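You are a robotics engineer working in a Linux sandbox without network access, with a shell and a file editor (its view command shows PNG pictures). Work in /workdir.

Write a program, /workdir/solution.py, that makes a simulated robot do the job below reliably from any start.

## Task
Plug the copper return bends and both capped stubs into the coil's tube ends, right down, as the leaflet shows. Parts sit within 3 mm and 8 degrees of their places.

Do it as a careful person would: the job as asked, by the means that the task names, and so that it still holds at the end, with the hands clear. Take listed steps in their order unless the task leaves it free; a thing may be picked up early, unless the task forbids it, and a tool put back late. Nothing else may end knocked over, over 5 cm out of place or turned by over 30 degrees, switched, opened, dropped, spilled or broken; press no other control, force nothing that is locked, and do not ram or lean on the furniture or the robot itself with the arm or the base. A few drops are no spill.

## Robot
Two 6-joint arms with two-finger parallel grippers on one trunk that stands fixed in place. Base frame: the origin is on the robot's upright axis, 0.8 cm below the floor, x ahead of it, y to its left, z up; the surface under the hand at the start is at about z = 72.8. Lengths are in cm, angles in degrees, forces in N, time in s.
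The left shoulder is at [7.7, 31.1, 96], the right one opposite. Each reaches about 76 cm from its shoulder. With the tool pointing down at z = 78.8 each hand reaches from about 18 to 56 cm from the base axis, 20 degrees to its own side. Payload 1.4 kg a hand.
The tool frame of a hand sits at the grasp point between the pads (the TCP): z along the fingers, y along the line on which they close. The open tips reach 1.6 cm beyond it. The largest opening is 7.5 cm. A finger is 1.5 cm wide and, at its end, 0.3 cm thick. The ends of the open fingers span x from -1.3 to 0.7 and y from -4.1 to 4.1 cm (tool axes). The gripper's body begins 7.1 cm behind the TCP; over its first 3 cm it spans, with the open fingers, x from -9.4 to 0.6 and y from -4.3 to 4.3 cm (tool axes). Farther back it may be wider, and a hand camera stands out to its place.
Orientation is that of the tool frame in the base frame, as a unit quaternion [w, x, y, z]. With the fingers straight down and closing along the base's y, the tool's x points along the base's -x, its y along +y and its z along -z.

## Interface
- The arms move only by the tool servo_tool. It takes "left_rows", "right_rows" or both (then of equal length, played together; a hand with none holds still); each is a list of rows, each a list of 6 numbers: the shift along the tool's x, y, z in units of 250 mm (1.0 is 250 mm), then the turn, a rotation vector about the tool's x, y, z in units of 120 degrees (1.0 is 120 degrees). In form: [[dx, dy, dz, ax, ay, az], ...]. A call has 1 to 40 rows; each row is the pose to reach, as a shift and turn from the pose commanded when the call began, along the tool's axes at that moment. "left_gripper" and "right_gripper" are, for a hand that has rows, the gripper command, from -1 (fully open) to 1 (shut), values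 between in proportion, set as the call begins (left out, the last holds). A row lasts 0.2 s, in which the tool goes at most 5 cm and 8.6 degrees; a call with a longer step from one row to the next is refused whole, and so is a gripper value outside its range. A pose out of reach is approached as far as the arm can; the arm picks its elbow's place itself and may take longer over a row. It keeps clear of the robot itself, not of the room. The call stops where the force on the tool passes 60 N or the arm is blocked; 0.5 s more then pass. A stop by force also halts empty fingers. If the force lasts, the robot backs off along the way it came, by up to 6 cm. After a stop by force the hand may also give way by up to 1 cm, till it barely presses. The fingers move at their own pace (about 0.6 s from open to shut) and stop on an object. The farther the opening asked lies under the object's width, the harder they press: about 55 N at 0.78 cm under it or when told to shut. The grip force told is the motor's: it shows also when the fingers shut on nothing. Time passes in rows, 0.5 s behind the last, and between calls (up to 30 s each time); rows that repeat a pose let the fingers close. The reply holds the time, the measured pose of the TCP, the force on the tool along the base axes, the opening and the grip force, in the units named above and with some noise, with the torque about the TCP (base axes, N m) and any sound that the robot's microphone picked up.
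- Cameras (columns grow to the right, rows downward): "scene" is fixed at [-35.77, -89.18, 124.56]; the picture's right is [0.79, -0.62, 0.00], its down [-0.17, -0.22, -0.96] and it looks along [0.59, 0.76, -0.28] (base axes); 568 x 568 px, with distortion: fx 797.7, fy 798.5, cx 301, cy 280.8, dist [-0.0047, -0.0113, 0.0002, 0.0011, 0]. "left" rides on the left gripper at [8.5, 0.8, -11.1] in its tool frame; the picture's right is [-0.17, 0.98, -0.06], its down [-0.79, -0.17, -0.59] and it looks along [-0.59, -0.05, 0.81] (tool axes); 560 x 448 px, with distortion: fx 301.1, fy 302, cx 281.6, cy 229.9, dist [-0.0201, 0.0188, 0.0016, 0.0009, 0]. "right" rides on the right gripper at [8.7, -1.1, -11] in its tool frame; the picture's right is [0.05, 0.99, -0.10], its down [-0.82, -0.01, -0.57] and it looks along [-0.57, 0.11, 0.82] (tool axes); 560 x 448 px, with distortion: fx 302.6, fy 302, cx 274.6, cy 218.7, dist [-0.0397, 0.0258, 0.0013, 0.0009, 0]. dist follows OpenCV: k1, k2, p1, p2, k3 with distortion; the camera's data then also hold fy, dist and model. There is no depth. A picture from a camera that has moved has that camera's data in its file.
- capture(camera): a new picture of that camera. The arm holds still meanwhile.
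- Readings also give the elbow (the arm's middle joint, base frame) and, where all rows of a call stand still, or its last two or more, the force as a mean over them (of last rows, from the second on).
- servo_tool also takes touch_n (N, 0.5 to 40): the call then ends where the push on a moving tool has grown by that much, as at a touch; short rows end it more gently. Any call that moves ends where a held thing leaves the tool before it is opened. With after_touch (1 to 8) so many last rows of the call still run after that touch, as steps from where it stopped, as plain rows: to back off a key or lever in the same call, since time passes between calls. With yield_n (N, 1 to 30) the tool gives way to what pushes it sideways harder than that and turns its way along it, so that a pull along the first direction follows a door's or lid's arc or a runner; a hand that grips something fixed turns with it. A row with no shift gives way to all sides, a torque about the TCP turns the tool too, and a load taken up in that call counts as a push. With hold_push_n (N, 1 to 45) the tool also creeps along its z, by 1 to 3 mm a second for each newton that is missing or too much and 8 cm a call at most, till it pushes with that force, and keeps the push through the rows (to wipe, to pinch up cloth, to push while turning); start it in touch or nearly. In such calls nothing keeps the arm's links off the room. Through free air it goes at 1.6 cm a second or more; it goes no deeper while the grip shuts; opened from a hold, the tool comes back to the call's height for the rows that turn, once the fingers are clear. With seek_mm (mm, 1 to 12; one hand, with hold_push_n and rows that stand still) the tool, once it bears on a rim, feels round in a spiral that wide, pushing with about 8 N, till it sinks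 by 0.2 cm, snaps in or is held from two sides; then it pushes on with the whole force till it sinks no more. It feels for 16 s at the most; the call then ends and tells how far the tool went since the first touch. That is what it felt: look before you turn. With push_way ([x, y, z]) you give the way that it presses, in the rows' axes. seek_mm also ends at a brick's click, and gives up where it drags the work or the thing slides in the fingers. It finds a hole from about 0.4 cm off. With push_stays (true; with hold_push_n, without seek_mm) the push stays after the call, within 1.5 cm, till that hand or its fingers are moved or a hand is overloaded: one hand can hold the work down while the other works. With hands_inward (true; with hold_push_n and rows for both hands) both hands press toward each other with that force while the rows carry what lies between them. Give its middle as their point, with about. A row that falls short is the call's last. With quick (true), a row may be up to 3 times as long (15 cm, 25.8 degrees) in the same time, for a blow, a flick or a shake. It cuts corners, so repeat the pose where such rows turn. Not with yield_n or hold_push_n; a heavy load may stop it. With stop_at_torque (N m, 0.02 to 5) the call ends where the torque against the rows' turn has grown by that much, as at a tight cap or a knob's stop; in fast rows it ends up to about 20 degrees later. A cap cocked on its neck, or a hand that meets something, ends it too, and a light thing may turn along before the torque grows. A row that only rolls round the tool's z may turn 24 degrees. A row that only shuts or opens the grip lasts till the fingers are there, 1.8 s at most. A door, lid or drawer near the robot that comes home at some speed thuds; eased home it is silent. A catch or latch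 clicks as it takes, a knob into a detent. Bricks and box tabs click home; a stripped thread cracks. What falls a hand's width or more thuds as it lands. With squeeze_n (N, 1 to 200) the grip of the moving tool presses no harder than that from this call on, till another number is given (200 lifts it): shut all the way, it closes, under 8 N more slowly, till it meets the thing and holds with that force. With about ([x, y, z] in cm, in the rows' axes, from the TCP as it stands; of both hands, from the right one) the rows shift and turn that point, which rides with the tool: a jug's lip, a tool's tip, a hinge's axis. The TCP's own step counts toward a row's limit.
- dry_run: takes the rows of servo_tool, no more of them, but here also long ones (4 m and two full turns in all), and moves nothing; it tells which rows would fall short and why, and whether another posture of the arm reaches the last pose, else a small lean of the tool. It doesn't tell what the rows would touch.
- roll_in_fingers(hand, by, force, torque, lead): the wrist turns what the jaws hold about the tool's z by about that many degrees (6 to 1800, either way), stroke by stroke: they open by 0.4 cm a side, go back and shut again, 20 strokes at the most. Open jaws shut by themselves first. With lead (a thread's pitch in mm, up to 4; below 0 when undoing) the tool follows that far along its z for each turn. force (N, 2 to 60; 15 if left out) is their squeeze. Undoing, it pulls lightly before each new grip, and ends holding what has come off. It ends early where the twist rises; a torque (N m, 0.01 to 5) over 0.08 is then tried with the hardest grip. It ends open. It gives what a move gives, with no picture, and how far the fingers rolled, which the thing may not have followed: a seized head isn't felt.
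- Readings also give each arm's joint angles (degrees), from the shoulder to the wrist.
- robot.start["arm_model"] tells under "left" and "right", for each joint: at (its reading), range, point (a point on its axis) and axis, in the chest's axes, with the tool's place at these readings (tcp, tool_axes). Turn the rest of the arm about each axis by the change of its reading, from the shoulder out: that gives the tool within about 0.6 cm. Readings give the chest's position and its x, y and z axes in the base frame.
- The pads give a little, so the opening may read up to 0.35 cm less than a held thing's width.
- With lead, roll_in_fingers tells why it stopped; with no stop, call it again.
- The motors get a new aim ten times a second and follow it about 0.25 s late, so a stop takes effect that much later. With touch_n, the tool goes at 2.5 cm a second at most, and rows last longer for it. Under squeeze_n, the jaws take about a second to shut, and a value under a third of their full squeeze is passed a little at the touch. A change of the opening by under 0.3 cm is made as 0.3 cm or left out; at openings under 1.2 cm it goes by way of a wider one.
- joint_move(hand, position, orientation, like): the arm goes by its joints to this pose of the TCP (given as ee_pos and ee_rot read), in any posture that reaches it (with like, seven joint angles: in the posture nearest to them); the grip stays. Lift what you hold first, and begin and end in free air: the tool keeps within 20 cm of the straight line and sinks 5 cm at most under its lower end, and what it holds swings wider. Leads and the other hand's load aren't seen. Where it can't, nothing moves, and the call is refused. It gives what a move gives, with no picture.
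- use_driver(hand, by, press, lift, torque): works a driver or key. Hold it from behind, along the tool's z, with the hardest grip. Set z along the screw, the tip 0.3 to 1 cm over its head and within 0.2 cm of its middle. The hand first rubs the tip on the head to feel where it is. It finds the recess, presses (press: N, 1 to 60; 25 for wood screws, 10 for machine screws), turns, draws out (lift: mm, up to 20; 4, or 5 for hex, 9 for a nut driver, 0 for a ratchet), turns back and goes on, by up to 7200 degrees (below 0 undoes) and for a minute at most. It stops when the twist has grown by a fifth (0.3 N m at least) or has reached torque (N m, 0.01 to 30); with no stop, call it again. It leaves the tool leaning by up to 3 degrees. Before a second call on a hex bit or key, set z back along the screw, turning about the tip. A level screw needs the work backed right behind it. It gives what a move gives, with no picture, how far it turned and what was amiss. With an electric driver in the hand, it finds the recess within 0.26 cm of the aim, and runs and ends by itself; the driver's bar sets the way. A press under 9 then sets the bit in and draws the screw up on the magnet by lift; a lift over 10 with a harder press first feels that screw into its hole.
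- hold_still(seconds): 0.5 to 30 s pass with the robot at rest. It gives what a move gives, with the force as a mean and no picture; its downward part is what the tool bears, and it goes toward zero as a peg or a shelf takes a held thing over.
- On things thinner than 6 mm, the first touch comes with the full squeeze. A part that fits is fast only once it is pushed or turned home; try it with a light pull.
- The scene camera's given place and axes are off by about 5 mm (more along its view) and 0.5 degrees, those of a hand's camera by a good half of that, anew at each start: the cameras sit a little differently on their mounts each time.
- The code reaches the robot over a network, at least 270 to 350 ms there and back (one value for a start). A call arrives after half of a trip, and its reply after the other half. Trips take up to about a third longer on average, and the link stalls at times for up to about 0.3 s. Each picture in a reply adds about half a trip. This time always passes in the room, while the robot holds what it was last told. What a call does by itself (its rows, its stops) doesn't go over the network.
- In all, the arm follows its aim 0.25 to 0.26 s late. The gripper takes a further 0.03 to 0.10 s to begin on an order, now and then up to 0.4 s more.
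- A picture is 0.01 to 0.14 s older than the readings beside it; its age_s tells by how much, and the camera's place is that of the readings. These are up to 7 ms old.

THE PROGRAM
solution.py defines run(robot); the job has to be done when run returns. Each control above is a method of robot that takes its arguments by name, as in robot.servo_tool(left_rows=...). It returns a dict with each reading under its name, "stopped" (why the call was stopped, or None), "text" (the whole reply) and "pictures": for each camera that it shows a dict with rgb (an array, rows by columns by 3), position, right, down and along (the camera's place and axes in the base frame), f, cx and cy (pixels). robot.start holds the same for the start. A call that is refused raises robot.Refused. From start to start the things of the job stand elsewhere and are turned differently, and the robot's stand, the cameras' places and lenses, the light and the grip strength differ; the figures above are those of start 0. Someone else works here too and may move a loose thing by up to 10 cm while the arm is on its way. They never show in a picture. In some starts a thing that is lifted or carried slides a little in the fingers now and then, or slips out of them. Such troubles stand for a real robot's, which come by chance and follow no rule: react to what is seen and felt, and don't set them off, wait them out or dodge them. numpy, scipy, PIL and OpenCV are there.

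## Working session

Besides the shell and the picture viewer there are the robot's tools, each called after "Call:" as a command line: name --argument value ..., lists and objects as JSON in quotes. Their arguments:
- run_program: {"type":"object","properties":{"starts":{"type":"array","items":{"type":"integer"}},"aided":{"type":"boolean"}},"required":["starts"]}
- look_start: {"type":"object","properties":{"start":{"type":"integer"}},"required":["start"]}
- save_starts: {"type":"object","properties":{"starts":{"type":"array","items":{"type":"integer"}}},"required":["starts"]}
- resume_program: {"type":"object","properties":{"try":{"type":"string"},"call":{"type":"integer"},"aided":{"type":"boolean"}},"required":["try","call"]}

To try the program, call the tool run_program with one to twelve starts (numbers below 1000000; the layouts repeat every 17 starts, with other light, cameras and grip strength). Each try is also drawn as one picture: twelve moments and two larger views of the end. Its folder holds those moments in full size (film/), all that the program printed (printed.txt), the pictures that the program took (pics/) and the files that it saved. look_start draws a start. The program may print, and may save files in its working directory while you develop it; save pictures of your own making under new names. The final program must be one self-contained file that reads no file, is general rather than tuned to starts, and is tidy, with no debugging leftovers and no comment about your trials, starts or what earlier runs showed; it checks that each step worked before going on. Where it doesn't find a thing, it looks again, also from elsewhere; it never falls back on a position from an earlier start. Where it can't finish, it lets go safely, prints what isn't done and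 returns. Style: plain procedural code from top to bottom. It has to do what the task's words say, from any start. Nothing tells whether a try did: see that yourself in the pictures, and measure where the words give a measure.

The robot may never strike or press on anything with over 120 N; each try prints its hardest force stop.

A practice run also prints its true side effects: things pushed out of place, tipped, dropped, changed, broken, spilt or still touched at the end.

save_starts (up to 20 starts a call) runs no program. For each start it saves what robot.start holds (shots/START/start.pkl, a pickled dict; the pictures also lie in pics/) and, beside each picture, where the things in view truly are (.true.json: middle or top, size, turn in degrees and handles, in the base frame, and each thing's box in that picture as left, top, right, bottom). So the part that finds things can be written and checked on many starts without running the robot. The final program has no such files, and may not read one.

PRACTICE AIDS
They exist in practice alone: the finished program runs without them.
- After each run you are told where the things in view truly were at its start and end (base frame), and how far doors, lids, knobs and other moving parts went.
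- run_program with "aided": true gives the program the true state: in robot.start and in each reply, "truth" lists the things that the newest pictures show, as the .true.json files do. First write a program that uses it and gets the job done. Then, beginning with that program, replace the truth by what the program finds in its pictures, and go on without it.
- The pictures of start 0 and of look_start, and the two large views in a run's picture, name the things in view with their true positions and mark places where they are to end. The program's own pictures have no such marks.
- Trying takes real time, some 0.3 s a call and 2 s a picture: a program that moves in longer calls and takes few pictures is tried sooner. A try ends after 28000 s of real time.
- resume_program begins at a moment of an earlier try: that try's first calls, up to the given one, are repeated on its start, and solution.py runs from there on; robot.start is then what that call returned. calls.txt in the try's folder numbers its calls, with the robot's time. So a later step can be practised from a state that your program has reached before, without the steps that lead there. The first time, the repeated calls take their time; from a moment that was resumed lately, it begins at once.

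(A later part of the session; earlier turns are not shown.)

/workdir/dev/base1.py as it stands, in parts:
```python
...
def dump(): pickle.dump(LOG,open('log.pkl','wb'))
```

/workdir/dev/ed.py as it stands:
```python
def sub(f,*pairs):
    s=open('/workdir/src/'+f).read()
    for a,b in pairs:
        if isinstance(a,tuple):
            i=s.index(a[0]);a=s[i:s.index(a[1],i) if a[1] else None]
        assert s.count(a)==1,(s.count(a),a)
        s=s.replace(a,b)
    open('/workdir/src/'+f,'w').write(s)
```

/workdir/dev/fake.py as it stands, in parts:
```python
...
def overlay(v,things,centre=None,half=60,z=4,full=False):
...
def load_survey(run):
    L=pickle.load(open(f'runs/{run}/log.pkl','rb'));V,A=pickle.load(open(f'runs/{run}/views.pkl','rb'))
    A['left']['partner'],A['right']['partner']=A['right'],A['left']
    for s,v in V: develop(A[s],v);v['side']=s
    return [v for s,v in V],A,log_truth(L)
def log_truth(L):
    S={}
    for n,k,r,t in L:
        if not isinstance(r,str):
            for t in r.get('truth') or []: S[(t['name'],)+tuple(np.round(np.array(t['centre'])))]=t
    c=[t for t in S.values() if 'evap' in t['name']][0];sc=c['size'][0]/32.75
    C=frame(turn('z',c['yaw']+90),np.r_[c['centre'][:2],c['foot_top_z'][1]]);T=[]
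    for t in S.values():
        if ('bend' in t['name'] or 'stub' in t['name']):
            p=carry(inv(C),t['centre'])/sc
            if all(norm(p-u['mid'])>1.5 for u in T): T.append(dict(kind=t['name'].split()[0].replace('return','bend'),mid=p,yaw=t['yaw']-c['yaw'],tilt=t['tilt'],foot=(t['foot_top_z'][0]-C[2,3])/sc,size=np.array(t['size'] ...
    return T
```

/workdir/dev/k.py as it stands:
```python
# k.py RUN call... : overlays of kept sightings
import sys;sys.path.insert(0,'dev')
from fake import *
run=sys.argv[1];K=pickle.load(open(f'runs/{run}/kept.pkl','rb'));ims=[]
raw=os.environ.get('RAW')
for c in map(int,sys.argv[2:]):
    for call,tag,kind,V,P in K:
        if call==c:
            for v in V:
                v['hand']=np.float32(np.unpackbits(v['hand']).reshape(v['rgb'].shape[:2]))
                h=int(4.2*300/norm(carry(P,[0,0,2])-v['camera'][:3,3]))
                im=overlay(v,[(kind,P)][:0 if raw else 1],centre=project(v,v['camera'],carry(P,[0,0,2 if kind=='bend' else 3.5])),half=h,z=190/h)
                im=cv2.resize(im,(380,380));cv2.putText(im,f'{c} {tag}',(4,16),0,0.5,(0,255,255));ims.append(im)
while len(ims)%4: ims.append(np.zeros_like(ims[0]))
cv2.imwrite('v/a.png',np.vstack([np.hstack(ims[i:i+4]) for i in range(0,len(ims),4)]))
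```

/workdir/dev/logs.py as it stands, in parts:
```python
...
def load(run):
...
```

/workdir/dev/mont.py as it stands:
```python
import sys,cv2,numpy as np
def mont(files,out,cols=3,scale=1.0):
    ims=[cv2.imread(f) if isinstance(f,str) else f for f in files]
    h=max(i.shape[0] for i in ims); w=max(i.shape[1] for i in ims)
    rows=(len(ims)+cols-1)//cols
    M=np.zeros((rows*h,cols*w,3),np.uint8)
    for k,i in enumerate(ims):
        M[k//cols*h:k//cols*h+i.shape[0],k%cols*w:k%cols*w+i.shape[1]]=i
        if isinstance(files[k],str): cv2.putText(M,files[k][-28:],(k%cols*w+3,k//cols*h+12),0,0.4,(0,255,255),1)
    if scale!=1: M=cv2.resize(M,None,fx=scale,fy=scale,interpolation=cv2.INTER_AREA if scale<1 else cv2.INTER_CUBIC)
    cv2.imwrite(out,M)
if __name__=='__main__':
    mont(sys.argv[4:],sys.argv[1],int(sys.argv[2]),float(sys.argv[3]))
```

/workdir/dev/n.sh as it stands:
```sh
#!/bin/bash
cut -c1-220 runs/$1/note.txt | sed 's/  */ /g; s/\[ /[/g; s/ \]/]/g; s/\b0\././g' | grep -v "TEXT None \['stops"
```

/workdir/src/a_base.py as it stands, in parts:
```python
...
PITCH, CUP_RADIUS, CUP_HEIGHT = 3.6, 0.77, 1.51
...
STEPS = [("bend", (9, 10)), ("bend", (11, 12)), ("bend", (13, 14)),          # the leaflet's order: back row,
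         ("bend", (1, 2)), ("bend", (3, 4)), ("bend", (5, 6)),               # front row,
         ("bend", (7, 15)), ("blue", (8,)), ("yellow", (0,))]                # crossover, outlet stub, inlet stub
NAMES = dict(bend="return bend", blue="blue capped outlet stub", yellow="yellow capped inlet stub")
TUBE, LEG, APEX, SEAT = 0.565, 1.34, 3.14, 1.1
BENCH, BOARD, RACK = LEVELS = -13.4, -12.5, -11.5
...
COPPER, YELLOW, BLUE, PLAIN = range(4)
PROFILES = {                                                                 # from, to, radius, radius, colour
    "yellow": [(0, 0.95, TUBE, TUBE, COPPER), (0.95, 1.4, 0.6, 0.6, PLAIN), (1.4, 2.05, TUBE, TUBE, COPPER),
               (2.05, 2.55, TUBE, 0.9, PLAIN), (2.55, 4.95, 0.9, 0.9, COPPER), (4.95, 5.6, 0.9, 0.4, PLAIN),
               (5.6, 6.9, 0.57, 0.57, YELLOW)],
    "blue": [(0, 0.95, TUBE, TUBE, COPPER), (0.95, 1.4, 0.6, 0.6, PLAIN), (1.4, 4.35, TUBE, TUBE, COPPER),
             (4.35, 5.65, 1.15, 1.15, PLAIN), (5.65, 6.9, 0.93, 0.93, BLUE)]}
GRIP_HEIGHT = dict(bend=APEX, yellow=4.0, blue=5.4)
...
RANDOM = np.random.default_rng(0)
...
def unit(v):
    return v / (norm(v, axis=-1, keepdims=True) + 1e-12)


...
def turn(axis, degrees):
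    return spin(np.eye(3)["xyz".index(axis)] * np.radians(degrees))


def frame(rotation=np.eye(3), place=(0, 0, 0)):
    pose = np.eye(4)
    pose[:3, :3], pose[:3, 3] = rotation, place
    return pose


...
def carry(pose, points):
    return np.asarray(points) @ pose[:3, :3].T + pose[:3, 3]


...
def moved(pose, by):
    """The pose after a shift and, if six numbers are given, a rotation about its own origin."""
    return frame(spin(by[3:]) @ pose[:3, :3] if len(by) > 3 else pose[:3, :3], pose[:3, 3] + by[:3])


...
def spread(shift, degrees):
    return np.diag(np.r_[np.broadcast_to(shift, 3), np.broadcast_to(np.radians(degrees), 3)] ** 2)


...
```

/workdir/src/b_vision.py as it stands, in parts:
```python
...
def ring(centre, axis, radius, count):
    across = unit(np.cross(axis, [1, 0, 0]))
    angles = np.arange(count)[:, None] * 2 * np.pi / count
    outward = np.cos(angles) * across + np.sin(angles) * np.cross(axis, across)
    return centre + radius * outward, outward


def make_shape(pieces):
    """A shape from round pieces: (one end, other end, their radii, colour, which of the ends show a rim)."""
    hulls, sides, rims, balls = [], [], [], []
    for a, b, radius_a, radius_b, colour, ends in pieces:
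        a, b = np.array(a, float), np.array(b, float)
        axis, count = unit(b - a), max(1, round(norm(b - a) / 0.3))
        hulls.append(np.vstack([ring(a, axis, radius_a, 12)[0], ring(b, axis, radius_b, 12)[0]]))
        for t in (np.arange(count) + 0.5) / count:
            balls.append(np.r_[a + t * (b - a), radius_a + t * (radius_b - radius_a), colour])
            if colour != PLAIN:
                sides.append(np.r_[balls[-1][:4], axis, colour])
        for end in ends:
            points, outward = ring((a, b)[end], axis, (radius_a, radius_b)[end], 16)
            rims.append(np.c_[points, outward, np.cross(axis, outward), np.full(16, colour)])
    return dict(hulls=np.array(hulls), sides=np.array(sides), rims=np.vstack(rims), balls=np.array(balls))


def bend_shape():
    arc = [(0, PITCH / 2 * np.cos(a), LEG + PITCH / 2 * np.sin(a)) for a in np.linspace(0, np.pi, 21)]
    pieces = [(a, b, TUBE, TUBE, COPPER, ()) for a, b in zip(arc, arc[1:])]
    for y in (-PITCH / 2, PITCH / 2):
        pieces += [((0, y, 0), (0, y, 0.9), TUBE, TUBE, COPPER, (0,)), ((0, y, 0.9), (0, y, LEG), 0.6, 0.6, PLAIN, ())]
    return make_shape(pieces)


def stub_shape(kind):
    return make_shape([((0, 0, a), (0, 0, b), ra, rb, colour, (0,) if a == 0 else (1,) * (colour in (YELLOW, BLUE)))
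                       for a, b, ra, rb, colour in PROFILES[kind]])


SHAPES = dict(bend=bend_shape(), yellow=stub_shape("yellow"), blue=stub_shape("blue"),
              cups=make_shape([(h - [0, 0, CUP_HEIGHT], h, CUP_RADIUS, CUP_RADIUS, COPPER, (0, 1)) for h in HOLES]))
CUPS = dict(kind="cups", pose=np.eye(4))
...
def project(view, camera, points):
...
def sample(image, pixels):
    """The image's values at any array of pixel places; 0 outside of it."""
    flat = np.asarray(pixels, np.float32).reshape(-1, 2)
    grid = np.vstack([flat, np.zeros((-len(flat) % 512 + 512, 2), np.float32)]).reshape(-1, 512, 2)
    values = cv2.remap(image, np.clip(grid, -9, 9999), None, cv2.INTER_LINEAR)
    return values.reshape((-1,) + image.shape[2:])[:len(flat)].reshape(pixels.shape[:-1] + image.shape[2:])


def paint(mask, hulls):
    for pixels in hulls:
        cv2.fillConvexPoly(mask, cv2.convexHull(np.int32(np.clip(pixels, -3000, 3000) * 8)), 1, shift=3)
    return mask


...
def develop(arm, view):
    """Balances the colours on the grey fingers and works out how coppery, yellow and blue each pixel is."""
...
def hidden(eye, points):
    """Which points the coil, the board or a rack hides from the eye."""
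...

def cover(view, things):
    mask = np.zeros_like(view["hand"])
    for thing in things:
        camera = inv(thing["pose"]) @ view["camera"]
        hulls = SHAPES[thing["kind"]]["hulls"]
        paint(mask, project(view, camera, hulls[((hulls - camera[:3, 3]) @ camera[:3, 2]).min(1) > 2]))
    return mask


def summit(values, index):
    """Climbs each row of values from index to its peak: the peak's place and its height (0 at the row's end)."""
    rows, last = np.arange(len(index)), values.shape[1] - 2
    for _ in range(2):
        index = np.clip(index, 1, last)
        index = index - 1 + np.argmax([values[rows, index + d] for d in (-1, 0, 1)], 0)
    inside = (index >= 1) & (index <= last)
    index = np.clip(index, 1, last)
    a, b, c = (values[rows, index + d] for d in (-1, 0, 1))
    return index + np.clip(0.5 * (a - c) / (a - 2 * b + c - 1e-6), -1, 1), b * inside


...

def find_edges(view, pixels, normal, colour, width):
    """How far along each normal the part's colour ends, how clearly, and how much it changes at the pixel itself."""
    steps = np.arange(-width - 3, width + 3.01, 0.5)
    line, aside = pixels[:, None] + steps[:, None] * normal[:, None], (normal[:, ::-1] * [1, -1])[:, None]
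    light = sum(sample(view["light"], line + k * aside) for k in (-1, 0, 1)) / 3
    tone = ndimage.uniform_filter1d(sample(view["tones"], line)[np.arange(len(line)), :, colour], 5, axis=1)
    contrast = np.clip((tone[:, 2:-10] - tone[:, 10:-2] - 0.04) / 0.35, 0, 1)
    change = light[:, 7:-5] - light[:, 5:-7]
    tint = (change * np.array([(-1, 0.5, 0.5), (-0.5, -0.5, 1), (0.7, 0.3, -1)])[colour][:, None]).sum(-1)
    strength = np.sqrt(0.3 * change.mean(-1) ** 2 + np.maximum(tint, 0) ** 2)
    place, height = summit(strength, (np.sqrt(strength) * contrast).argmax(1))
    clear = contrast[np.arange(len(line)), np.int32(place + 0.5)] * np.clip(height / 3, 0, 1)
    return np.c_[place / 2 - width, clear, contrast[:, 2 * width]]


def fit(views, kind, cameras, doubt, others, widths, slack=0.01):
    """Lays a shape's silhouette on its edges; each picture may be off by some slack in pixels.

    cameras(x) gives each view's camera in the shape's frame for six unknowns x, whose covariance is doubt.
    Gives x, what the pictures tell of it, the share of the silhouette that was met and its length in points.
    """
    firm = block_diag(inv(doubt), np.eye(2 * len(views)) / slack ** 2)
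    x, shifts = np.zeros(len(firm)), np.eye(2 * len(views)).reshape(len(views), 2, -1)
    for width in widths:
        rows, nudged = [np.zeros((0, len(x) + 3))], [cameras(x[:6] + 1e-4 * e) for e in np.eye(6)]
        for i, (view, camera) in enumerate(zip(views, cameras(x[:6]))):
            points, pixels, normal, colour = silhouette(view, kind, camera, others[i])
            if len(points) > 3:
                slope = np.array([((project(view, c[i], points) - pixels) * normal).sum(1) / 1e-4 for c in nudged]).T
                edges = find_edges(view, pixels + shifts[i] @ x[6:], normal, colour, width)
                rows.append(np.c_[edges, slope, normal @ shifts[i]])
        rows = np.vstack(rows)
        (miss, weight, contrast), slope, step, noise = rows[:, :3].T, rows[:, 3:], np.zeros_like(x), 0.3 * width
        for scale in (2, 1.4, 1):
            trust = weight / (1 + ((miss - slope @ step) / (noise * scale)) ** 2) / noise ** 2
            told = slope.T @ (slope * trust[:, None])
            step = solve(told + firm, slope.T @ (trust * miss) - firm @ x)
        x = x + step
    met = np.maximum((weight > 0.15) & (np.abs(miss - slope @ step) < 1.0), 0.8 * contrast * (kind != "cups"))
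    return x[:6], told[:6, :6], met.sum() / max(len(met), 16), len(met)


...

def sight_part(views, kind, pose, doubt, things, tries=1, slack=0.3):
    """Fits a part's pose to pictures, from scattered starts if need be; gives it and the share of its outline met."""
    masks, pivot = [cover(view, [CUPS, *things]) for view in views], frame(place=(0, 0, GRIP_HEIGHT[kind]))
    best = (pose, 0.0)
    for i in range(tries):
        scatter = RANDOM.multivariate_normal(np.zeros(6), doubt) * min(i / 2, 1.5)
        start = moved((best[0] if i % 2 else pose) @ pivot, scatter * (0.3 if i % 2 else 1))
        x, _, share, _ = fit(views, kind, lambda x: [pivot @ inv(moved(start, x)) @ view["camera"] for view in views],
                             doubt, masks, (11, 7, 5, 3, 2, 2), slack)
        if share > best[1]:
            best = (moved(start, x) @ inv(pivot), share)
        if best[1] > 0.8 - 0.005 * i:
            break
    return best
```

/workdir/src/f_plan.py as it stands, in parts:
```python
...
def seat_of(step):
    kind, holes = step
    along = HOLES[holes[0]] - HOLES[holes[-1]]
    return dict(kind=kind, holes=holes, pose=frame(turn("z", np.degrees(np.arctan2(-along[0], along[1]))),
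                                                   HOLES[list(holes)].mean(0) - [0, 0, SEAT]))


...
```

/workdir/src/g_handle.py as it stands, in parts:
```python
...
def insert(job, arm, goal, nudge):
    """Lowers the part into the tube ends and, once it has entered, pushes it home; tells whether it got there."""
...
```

View /workdir/v/a.png

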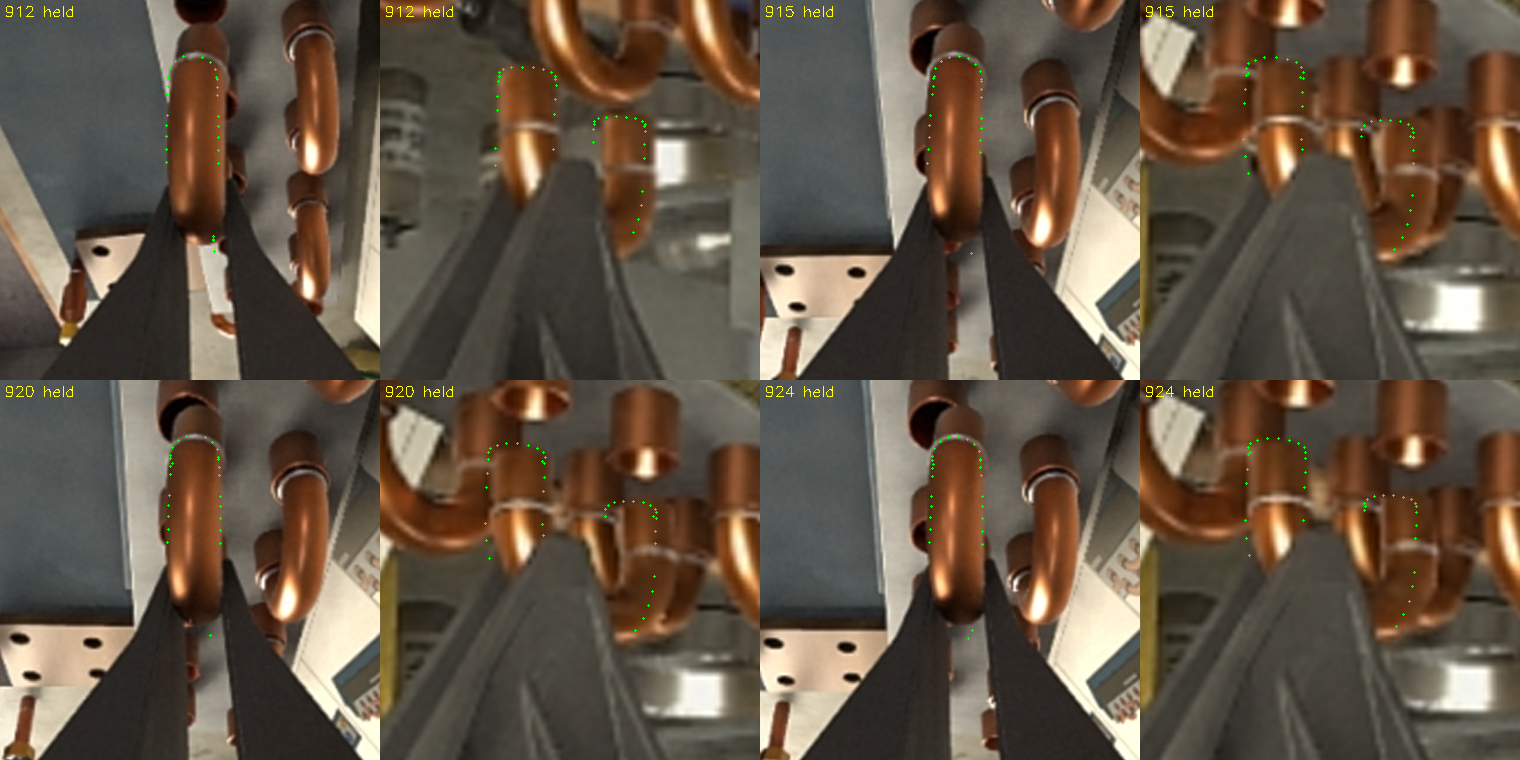

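```bash
cd /workdir && cp -r src /tmp/src_v1 && cat > /tmp/e.py <<'E'
import sys;sys.path.insert(0,'dev')
from ed import sub
sub('a_base.py',("TUBE, LEG, APEX, SEAT = 0.565, 1.34, 3.14, 1.1","TUBE, LEG, APEX, SEAT, BRAZE = 0.565, 1.34, 3.14, 1.1, 1.18"))
sub('b_vision.py',
("def make_shape(pieces):\n    \"\"\"A shape from round pieces: (one end, other end, their radii, colour, which of the ends show a rim).\"\"\"",
 "def make_shape(pieces, legs=()):\n    \"\"\"A shape from round pieces (one end, other end, their radii, colour, which of the ends show a rim).\n\n    A silver braze ring sits on each leg, given by its y.\n    \"\"\""),
("    return dict(hulls=np.array(hulls), sides=np.array(sides), rims=np.vstack(rims), balls=np.array(balls))",
 "    braze = np.reshape([np.hstack(ring(np.array([0, y, BRAZE]), [0, 0, 1], 0.64, 24)) for y in legs], (-1, 6))\n"
 "    return dict(hulls=np.array(hulls), colours=np.array([piece[4] for piece in pieces]), sides=np.array(sides),\n"
 "                rims=np.vstack(rims), balls=np.array(balls), braze=braze)"),
("    return make_shape(pieces)\n","    return make_shape(pieces, (-PITCH / 2, PITCH / 2))\n"),
("for a, b, ra, rb, colour in PROFILES[kind]])","for a, b, ra, rb, colour in PROFILES[kind]], (0,))"),
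("def paint(mask, hulls):","def paint(mask, hulls, value=1.0):"),
("* 8)), 1, shift=3)","* 8)), value, shift=3)"),
(("def cover(view, things):","def summit"),'''def cover(view, things):
    """A mask of things in a picture.  The tube ends are drawn a little paler, as they never hide a braze ring."""
    mask = np.zeros_like(view["hand"])
    for thing in things:
        camera = inv(thing["pose"]) @ view["camera"]
        hulls = SHAPES[thing["kind"]]["hulls"]
        hulls = hulls[((hulls - camera[:3, 3]) @ camera[:3, 2]).min(1) > 2]
        paint(mask, project(view, camera, hulls), 0.8 if thing is CUPS else 1.0)
    return mask


'''),
("def find_edges(view",'''def braze_rings(view, kind, camera, others):
    """The visible points of the braze rings, their pixels and the directions across the rings in the picture."""
    shape, eye = SHAPES[kind], camera[:3, 3]
    points, outward = shape["braze"][:, :3], shape["braze"][:, 3:]
    sight, pixels = unit(eye - points), project(view, camera, points)
    good = ((sight * outward).sum(1) > 0.3) & (sample(1 - np.maximum(view["hand"], others), pixels) > 0.15)
    good &= ~hidden(view["camera"][:3, 3], carry(view["camera"] @ inv(camera), points) + [0, 0, 0.3])
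    for distance in np.arange(1, 5, 0.5):
        good &= (cdist(points + distance * sight, shape["balls"][:, :3]) > shape["balls"][:, 3] + 0.15).all(1)
    normal = unit(project(view, camera, points + 0.01 * np.cross(outward, [0, 0, 1])) - pixels)[:, ::-1] * [1, -1]
    return points[good], pixels[good], normal[good], np.full(good.sum(), COPPER)


def find_lines(view, pixels, normal, colour, width):
    """How far along each normal a pale line crosses the colour, how clearly, and how pale the pixel itself is."""
    line = pixels[:, None] + np.arange(-width - 3.5, width + 3.51, 0.5)[:, None] * normal[:, None]
    tone = sample(view["tones"], line)[np.arange(len(line)), :, colour]
    pale = (np.minimum(tone[:, :-14], tone[:, 14:]) - tone[:, 7:-7] - 0.04) / 0.25
    place, height = summit(pale, pale.argmax(1))
    return np.c_[place / 2 - width, np.clip(np.c_[height, pale[:, 2 * width]], 0, 1)]


def find_edges(view'''),
(("        for i, (view, camera) in enumerate(zip(views, cameras(x[:6]))):","        rows = np.vstack(rows)"),
'''        for (i, camera), (trace, find) in product(enumerate(cameras(x[:6])), features):
            view = views[i]
            points, pixels, normal, colour = trace(view, kind, camera, others[i])
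            if len(points) > 3:
                slope = np.array([((project(view, c[i], points) - pixels) * normal).sum(1) / 1e-4 for c in nudged]).T
                found = find(view, pixels + shifts[i] @ x[6:], normal, colour, width)
                rows.append(np.c_[found, slope, normal @ shifts[i]])
'''),
("    for width in widths:\n        rows, nudged","    features = [(silhouette, find_edges), (braze_rings, find_lines)][:1 if kind == \"cups\" else 2]\n    for width in widths:\n        rows, nudged"),
(("def sight_part(",None),'''def colour_met(view, kind, pose, others):
    """The area, in square units, in which a part in this pose lies on its colours, less that in which it does not."""
    shape, camera = SHAPES[kind], inv(pose) @ view["camera"]
    hulls, free, total = project(view, camera, shape["hulls"]), np.maximum(view["hand"], others) == 0, 0.0
    for colour in set(shape["colours"]) - {PLAIN}:
        inside = (paint(np.zeros_like(others), hulls[shape["colours"] == colour]) > 0) & free
        total += np.clip(3 * view["tones"][inside, colour] - 1.5, -1, 1).sum()
    return total / view["lens"][0] ** 2


def sight_part(views, kind, pose, doubt, things, tries=1, slack=0.3):
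    """Fits a part's pose to pictures, from scattered starts if need be; gives it and the share of its outline met."""
    masks, pivot = [cover(view, [CUPS, *things]) for view in views], frame(place=(0, 0, GRIP_HEIGHT[kind]))
    distances = [norm((view["camera"] - pose @ pivot)[:3, 3]) for view in views]
    best = (-np.inf, pose, 0.0)
    for i in range(tries):
        scatter = RANDOM.multivariate_normal(np.zeros(6), doubt) * min(i / 2, 1.5)
        start = moved((best[1] if i % 2 else pose) @ pivot, scatter * (0.4 if i % 2 else 1))
        x, _, share, _ = fit(views, kind, lambda x: [pivot @ inv(moved(start, x)) @ view["camera"] for view in views],
                             doubt, masks, (11, 7, 5, 3, 2, 2), slack)
        found = moved(start, x) @ inv(pivot)
        area = sum(colour_met(view, kind, found, mask) * far ** 2 for view, mask, far in zip(views, masks, distances))
        best = max(best, (share + 0.15 * area / len(views), found, share), key=lambda entry: entry[0])
        DBG.append((share, area, found))
    return best[1:]
DBG=[]
'''))
E
python3 /tmp/e.py && cat > dev/held.py <<'E'
import sys,re;sys.path.insert(0,'dev')
from fake import *
import fake
def load_kept(run,tags=('held',)):
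    """yields dict(call,tag,kind,views,pose,start,things,truth,first)"""
    K=pickle.load(open(f'runs/{run}/kept.pkl','rb'));A=pickle.load(open(f'runs/{run}/views.pkl','rb'))[1]
    tf=f'runs/{run}/truth.pkl'
    if not os.path.exists(tf):
        L=pickle.load(open(f'runs/{run}/log.pkl','rb'));pickle.dump([None if isinstance(r,str) else r.get('truth') for n,k,r,t in L],open(tf,'wb'))
    T=pickle.load(open(tf,'rb'))
    notes=[(int(l[1:l.index(']')]),l[l.index(']')+1:].strip()) for l in open(f'runs/{run}/note.txt') if l.startswith('[')]
    seats=[seat_of(s) for s in STEPS]
    for call,tag,kind,V,P in K:
        if tag not in tags: continue
        plan=[(c,l) for c,l in notes if c<call and l.startswith('PLAN')][-1];n=int(plan[1].split()[1]);side=plan[1].split()[3]
        prev=[l for c,l in notes if plan[0]<c<call and l.startswith(('held','push'))]
        now=[l for c,l in notes if c==call]
        start=P
        if tag=='held':
            g=np.array([float(x) for x in re.search(r'\[(.*?)\]',[l for l in now if l.startswith('held')][0]).group(1).split()]);g[3:]=np.radians(g[3:]);start=moved(P,-g)
        tr=(T[call] or [])+(T[call-1] or []);c=[t for t in tr if 'evap' in t['name']];truth=None
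        if c:
            c=c[0];sc=c['size'][0]/32.75;C=frame(turn('z',c['yaw']+90),np.r_[c['centre'][:2],c['foot_top_z'][1]])
            mid=carry(P,[0,0,1.85 if kind=='bend' else 3.47]);ts=[t for t in tr if kind in t['name']]
            if ts:
                t=min(ts,key=lambda t:norm(carry(inv(C),t['centre'])/sc-mid));truth=dict(mid=carry(inv(C),t['centre'])/sc,tilt=t['tilt'],yaw=t['yaw']-c['yaw'])
        def views(V=V,side=side):
            for s,v in zip(('left','right') if len(V)==2 else (side,),V):
                if 'tones' not in v:
                    h=np.float32(np.unpackbits(v['hand']).reshape(v['rgb'].shape[:2]));v=dict(v);develop(A[s],v);v['hand']=h
                yield v
        yield dict(call=call,tag=tag,kind=kind,views=lambda f=views:list(f()),pose=P,start=start,things=seats[:n],truth=truth,first=not prev,pushed=any(l.startswith('push') for l in prev+now),seat=seats[n],side=side)
def err(d,P):
    t=d['truth'];return np.r_[carry(P,[0,0,1.85 if d['kind']=='bend' else 3.47])-t['mid'],np.degrees(np.arccos(min(1,P[2,2])))-t['tilt'],(np.degrees(np.arctan2(-P[0,1],P[1,1]))-t['yaw']+90)%180-90 if d['kind']=='bend' else 0]
E
cat > dev/t30.py <<'E'
from held import *
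import time
for run in sys.argv[1:]:
  for d in load_kept(run):
    if d['first'] and d['truth']:
        t=time.time();V=d['views']();P,s=sight_part(V,d['kind'],d['start'],spread(0.3,6),d['things'],24)
        print(run[4:],d['call'],d['kind'][:2],'old',err(d,d['pose']),'new',err(d,P),'%.2f %.1fs'%(s,time.time()-t))
E
OMP_NUM_THREADS=1 PYTHONPATH=dev python3 dev/t30.py 014_start14 014_start10 > /tmp/o1 & OMP_NUM_THREADS=1 PYTHONPATH=dev python3 dev/t30.py 014_start7 014_start4 > /tmp/o2; wait; cat /tmp/o1 /tmp/o2 | sed 's/  */ /g; s/\[ /[/g; s/ \]/]/g; s/\b0\././g'
```

```text
Traceback (most recent call last):
  File "/workdir/dev/t30.py", line 1, in <module>
    from held import *
  File "/workdir/dev/held.py", line 2, in <module>
    from fake import *
  File "/workdir/dev/fake.py", line 2, in <module>
    import numpy as np,cv2
ModuleNotFoundError: No module named 'cv2'
Traceback (most recent call last):
  File "/workdir/dev/t30.py", line 1, in <module>
    from held import *
  File "/workdir/dev/held.py", line 2, in <module>
    from fake import *
  File "/workdir/dev/fake.py", line 2, in <module>
    import numpy as np,cv2
ModuleNotFoundError: No module named 'cv2'
```

```bash
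cd /workdir && cat > dev/sq <<'E'
#!/bin/bash
sed 's/  */ /g; s/\[ /[/g; s/ \]/]/g; s/\b0\././g; s/np.float64//g'
E
chmod +x dev/sq; export OMP_NUM_THREADS=1; python3 dev/t30.py 014_start14 014_start10 > /tmp/o1 & python3 dev/t30.py 014_start7 014_start4 > /tmp/o2; wait; cat /tmp/o1 /tmp/o2 | dev/sq
```

```text
start14 86 be old [. .11 -.04 1.42 .37] new [.06 .12 -.02 .84 .57] .83 .8s
start14 369 be old [-.01 -.05 -.02 -1.31 -.26] new [-.01 -.09 .01 -1.23 -.65] .79 .8s
start14 432 be old [-.06 -.07 .02 1.09 -.3] new [-.04 -.11 .08 -.53 -.72] .87 .8s
start14 520 be old [-.01 -.08 .05 1.27 1.16] new [-.01 -.03 .14 .85 1.29] .88 .8s
start14 580 be old [-. .01 .01 -.4 .33] new [-.02 -.04 .06 -.95 -.02] .85 .8s
start14 852 be old [-.32 -.66 .36 .41 -3.78] new [-.06 -.06 .13 .65 .12] .88 .8s
start14 912 be old [-.29 -.6 .33 -4.67 -3.8] new [-.01 -.01 .14 .34 1.12] .81 .8s
start14 1131 be old [. .03 -.02 -1.24 .09] new [-. .04 -.01 -1.95 .33] .73 .8s
start14 1200 be old [-.08 -. .05 1.19 1.64] new [-.08 -.01 .09 2.12 1.87] .84 .8s
start14 1306 be old [.06 .11 .11 -11.59 -81.19] new [-.56 -.46 -.31 -41.6 26.89] .32 .9s
start10 82 be old [.09 -.06 .15 .53 .09] new [.1 -.05 .2 2.43 1.2] .82 .8s
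start10 128 be old [-.05 -.04 .08 1.57 -.45] new [-.08 -.01 .17 1.37 .04] .88 .9s
start10 162 be old [-.1 -.07 .13 1.36 -.47] new [-.12 -.03 .21 .26 .23] .91 .9s
start10 205 be old [.05 -.02 .06 -.64 -.09] new [.02 -.08 .15 -.3 -.61] .86 .9s
start10 315 be old [.02 .03 .08 .81 -.3] new [. -.02 .14 .63 -.76] .84 .8s
start10 527 be old [-.02 .14 .06 .56 .08] new [-.03 .23 .05 1.4 -.22] .95 .7s
start10 728 be old [-.06 .07 .11 1.45 -.29] new [-.05 .04 .14 2.23 .22] .85 .8s
start10 804 be old [.02 .53 -.15 -11.77 1.57] new [.05 .17 .05 -3.4 -.5] .89 .8s
start7 85 be old [-.04 .02 .05 .24 -.74] new [-.02 -.01 .06 .27 -.46] .83 .9s
start7 122 be old [.02 .02 .06 .29 -.41] new [.01 -.01 .14 .79 -.57] .88 .8s
start7 185 be old [.06 -.05 .04 -.69 .36] new [.06 -.02 .09 -.83 .48] .87 .8s
start7 226 be old [-.08 -.06 -.01 .26 1.11] new [-.08 -.07 .04 .47 1.16] .79 .8s
start7 304 be old [.03 .04 .03 .78 1.74] new [-.12 -.06 .16 1.19 -2.97] .86 .8s
start7 437 be old [-.03 -.1 .01 2.59 -.37] new [-.08 -.07 .15 4.25 1.02] .87 .8s
start7 493 be old [-.1 .02 .03 -.17 -.45] new [-.08 . .11 .76 -.63] .83 .8s
start7 543 bl old [-.15 .04 .06 .05 .] new [-.12 .06 .11 -.33 .] .93 .8s
start7 591 ye old [-.08 .08 -.04 2.09 .] new [-.2 -.04 -.02 1.92 .] .85 .8s
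start4 86 be old [-.04 -.03 .06 .93 .11] new [-.03 -.05 .1 1.07 .17] .85 .8s
start4 144 be old [-.05 .01 .11 .38 -1.28] new [-.03 -.03 .19 -.18 -1.05] .87 .9s
start4 201 be old [-.02 -.07 .02 1.17 .9] new [.02 -.05 .08 .95 -.34] .86 .9s
start4 256 be old [-.08 .06 .1 .88 -.81] new [-.07 .07 .11 1.29 -.84] .86 .9s
start4 307 be old [-.05 -.04 .01 2.14 .39] new [-. .03 .16 .84 .43] .82 .8s
start4 351 be old [-.14 -.01 .07 1.05 .45] new [-.2 .02 .17 1.04 1.68] .85 .8s
start4 394 be old [-.06 -. .08 -.11 .85] new [. .02 .12 .92 1.13] .87 .9s
start4 549 bl old [-.1 . .02 .76 .] new [-.03 -.02 .14 -.96 .] .85 .8s
start4 592 ye old [.02 .11 .09 .35 .] new [.09 .08 .1 .02 .] .90 .8s
```

```bash
cd /workdir && cat > dev/t31.py <<'E'
from held import *
R={}
ims=[]
for run in ['014_start7','014_start4','014_start10']:
  for d in load_kept(run):
    if d['first'] and d['truth'] and d['call']<700:
        V=d['views']();k=d['kind'];P=d['pose']
        for s,v in zip(('left','right'),V):
            cam=inv(P)@v['camera'];pts,px,n,c=braze_rings(v,k,cam,cover(v,[CUPS]+d['things']))
            if len(pts)<3: continue
            f=find_lines(v,px,n,c,4)
            out=unit((pts-np.c_[0*pts[:,0],np.sign(pts[:,1])*1.8*(k=='bend'),pts[:,2]]))
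            a=((project(v,cam,pts+[0,0,1e-3])-px)*n).sum(1)/1e-3;b=((project(v,cam,pts+1e-3*out)-px)*n).sum(1)/1e-3
            R.setdefault((k,s==d['side']),[]).append(np.c_[f[:,:2],a,b])
            if len(ims)<12 and (k!='bend' or len(ims)<4):
                c0=project(v,v['camera'],carry(P,pts[0]*[0,0,1]+[0,np.sign(pts[0,1])*1.8*(k=='bend'),0]));h=int(1.5*300/norm(cam[:3,3]));z=125/h
                im=overlay(v,[(k,P)],centre=c0,half=h,z=z)
                for p in px: cv2.circle(im,tuple(int(a) for a in np.round((p-np.int32(c0)+h)*z)),1,(255,0,0),-1)
                ims.append(cv2.resize(im,(250,250)))
for k,r in R.items():
    r=np.vstack(r);w=r[:,1]>0.3
    print(k,len(r),w.mean(),'dz only',np.median(r[w,0]/r[w,2]),np.linalg.lstsq(r[w,2:],r[w,0],rcond=None)[0],'h',np.percentile(r[:,1],[10,25,50,75]))
cv2.imwrite('v/a.png',np.vstack([np.hstack(ims[:6]),np.hstack((ims+ims)[6:12])]))
E
OMP_NUM_THREADS=1 python3 dev/t31.py
```

```text
('bend', True) 170 0.8588235294117647 dz only 0.13088697971007074 [0.15 0.02] h [-0.  1.  1.  1.]
('bend', False) 329 0.5288753799392097 dz only 0.09008266213136462 [ 0.07 -0.05] h [0.   0.   0.42 1.  ]
('blue', False) 19 0.631578947368421 dz only 0.10379274137238426 [ 0.03 -0.19] h [-0.    0.    0.68  1.  ]
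('blue', True) 18 0.8333333333333334 dz only 0.1589619551300659 [ 0.03 -0.15] h [0.   0.83 1.   1.  ]
('yellow', True) 9 0.6666666666666666 dz only 0.08359599843239938 [-0.03 -0.16] h [0.   0.15 1.   1.  ]
('yellow', False) 18 0.6111111111111112 dz only 0.026182699978748374 [-0.03 -0.16] h [0.  0.  0.6 1. ]
```

View /workdir/v/a.png

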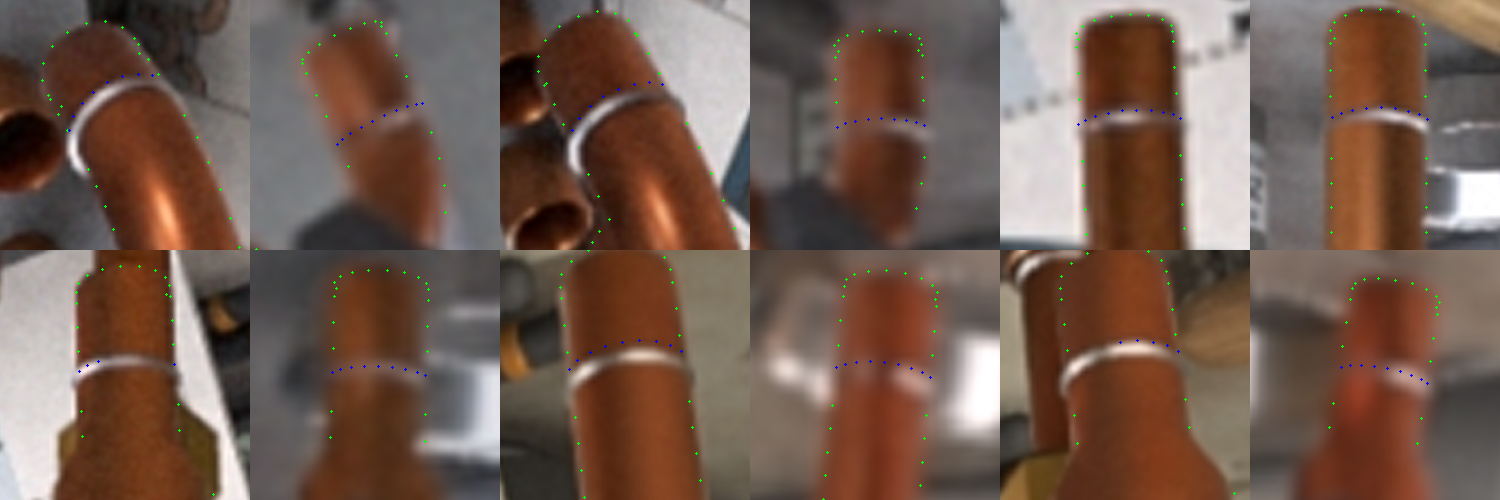

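```bash
cd /workdir && cat > /tmp/e.py <<'E'
import sys;sys.path.insert(0,'dev')
from ed import sub
sub('a_base.py',("1.1, 1.18","1.1, 1.26"))
sub('b_vision.py',("0.64, 24","0.6, 24"),
(("    tone = sample(view[\"tones\"], line)[np.arange(len(line)), :, colour]\n    pale","    place, height = summit(pale"),
'''    light = sample(view["light"], line)
    grey = np.log((light[..., 2] + 0.1 * light[..., 0] + 1) / (light[..., 0] + 1))
    pale = (grey[:, 7:-7] - np.maximum(grey[:, :-14], grey[:, 14:]) - 0.06) / 0.3
'''))
E
python3 /tmp/e.py; export OMP_NUM_THREADS=1; python3 dev/t31.py
cat > dev/t32.py <<'E'
# local refits from the true-ish pose: all sightings of the good runs
from held import *
E={}
for run in sys.argv[1:]:
  corr=None
  for d in load_kept(run):
    if not d['truth']: continue
    V=d['views']()
    if d['first']: P,s=sight_part(V,d['kind'],d['start'],spread(0.3,6),d['things'],16);tag='hover';n=0;dead=False
    elif dead: continue
    else:
        P,s=sight_part(V,d['kind'],d['start']@corr,spread(0.1,1.5),d['things'],1);tag='in' if d['pushed'] else 'align'
        n+=d['pushed'];dead=n>=2
    corr=inv(d['pose'])@P
    E.setdefault((tag,d['kind']=='bend'),[]).append(np.r_[err(d,P),s,err(d,d['pose'])])
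    if norm(err(d,P)[:2])>0.22 or s<0.6: print(run,d['call'],tag,err(d,P),round(s,2))
for k,e in E.items():
    e=np.array(e);print(k,len(e),'med',np.median(e,0),'mad',1.48*np.median(abs(e-np.median(e,0)),0))
E
python3 dev/t32.py 014_start14 014_start10 > /tmp/o1 & python3 dev/t32.py 014_start7 014_start4 > /tmp/o2; wait; cat /tmp/o1 /tmp/o2 | dev/sq
```

```text
('bend', True) 170 0.8764705882352941 dz only 0.009129285844378209 [0.07 0.06] h [0.05 1.   1.   1.  ]
('bend', False) 330 0.5969696969696969 dz only -0.007688551327880162 [-0.02 -0.03] h [0.   0.   0.79 1.  ]
('blue', False) 19 0.631578947368421 dz only -0.003465307888175703 [-0.1  -0.25] h [0. 0. 1. 1.]
('blue', True) 18 0.8333333333333334 dz only 0.039877815129654645 [-0.05 -0.11] h [0. 1. 1. 1.]
('yellow', False) 18 0.7222222222222222 dz only -0.06270832639672433 [-0.1  -0.09] h [0.   0.08 1.   1.  ]
('yellow', True) 5 1.0 dz only -0.021622639246175433 [-0.01  0.02] h [1. 1. 1. 1.]
014_start14 912 hover [-.37 -.65 .26 -3.01 -6.07] .75
014_start14 915 align [-.22 -.7 .25 -3.04 -6.87] .74
014_start14 920 align [-.24 -.59 .22 -2.2 -7.54] .72
014_start14 924 align [-.24 -.64 .27 -2.89 -9.13] .75
014_start14 927 align [-.19 -.49 .24 -2.05 -8.34] .73
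014_start14 930 in [-.2 -.5 .17 -2.53 -7.68] .76
014_start14 934 in [-.19 -.46 .16 -2.47 -6.82] .75
014_start14 1306 hover [-.85 -.09 -.4 -63.53 6.96] .26
('hover', True) 18 med [-.01 -.03 .06 .26 -.11 .88 -.01 -.01 .06 .55 -.18] mad [.06 .06 .06 1.37 .42 .05 .06 .09 .08 1.32 .42]
('align', True) 55 med [-.01 . .02 -.21 .02 .88 -.01 . .07 -.23 -.1] mad [.07 .06 .05 .65 .53 .05 .09 .06 .09 .92 .73]
('in', True) 33 med [.02 .01 .01 -.12 -.13 .9 .01 .01 .08 .8 .37] mad [.06 .07 .06 .59 .67 .05 .14 .17 .13 1.78 2.37]
('hover', True) 14 med [-.05 -.01 .06 .58 -.08 .88 -.04 -.01 .04 .58 .24] mad [.05 .04 .03 .35 .66 .03 .04 .04 .04 .61 .97]
('align', True) 55 med [-.02 -.01 .05 .14 .21 .89 -.01 -.02 .06 .24 .2] mad [.05 .06 .05 .52 .76 .03 .05 .07 .06 .64 .91]
('in', True) 28 med [-.01 -.01 .03 .38 .35 .93 -.02 -. .03 .44 .41] mad [.05 .05 .07 .73 .81 .06 .07 .07 .07 .86 1.1]
('hover', False) 4 med [-.09 .01 .05 -.17 . .91 -.09 .06 .04 .55 .] mad [.11 .05 .03 .2 . .03 .05 .05 .05 .52 .]
('align', False) 12 med [-.07 .03 .01 .32 . .89 -.06 .02 .01 .15 .] mad [.08 .04 .04 .34 . .04 .08 .05 .07 .34 .]
('in', False) 8 med [-.06 -.01 .01 .21 . .92 -.04 .01 -.04 .14 .] mad [.06 .04 .03 .78 . .04 .03 .06 .11 .64 .]
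```

```bash
cd /workdir && dev/n.sh 014_start14 | awk -F'[][]' '($2>1106 && $2<=1137)||($2>1282 && $2<=1306)' | grep -v trim | cut -c1-150; OMP_NUM_THREADS=1 python3 dev/k.py 014_start14 $(dev/n.sh 014_start14 | awk -F'[][]' '($2>1106 && $2<=1131)||($2>1282 && $2<=1306)' | grep "\] held\|\] part" | awk -F'[][]' '{print $2}')
```

```text
[1110] part 10 [-.09 -.03 .01 -.5] .88 tool [-.17 -.14 .18 .23 -.59 -.16]
[1112] part 4 [.09 .06 -. .31] .87 tool [-.28 -.02 .12 -.08 -.7 .2]
[1114] part 1.80 [.06 .02 -.01 .23] .88 tool [-.16 -.1 .27 .09 -.52 .15]
[1116] part 0 [.07 .05 -.02 .12] .88 tool [.22 -.21 -.46 .61 .88 .16]
[1124] grip 1.16 [1.01 -.11 -.19 1.12 3.92 -.14]
[1131] held [.88 -.32 .36 -3.05 -4. -1.09] .93 [(.9, 233), (.84, 249)]
[1134] held [.07 -. .01 . -1.71 .27] .91 [(.82, 231), (.89, 207)]
[1134] off [.06 .05 .] [.67 .27 -1.67]
[1137] held [2.28 -1.16 .61 -31.53 -27.91 5.44] .82 [(.8, 205), (.89, 213)]
[1137] push 0 [2.3 -1.15 .95 -30.16 -28.25 5.64] TRUE [.01 -.05 .36] 2
[1286] part 10 [-.01 -.1 .01 .42] .61 tool [-.14 .06 .18 -.15 -.71 .08]
[1288] part 4 [.04 -.06 -.02 -.22] .78 tool [-.16 -.09 .06 .04 -.35 .01]
[1290] part 1.80 [.04 .01 -.01 -.41] .66 tool [-.18 -.06 .14 .05 -.48 -.39]
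[1292] part 0 [-.06 -.1 .01 .25] .32 tool [.8 .12 -.46 -.38 2.29 .84]
[1300] grip 1.16 [2.33 -2.37 .55 5.1 7.13 2.66]
[1306] held [.97 1.93 2.11 40.69 58.89 -84.38] .81 [(.88, 243), (.84, 256)]
[1306] SETBACK the part sits badly in the fingers
```

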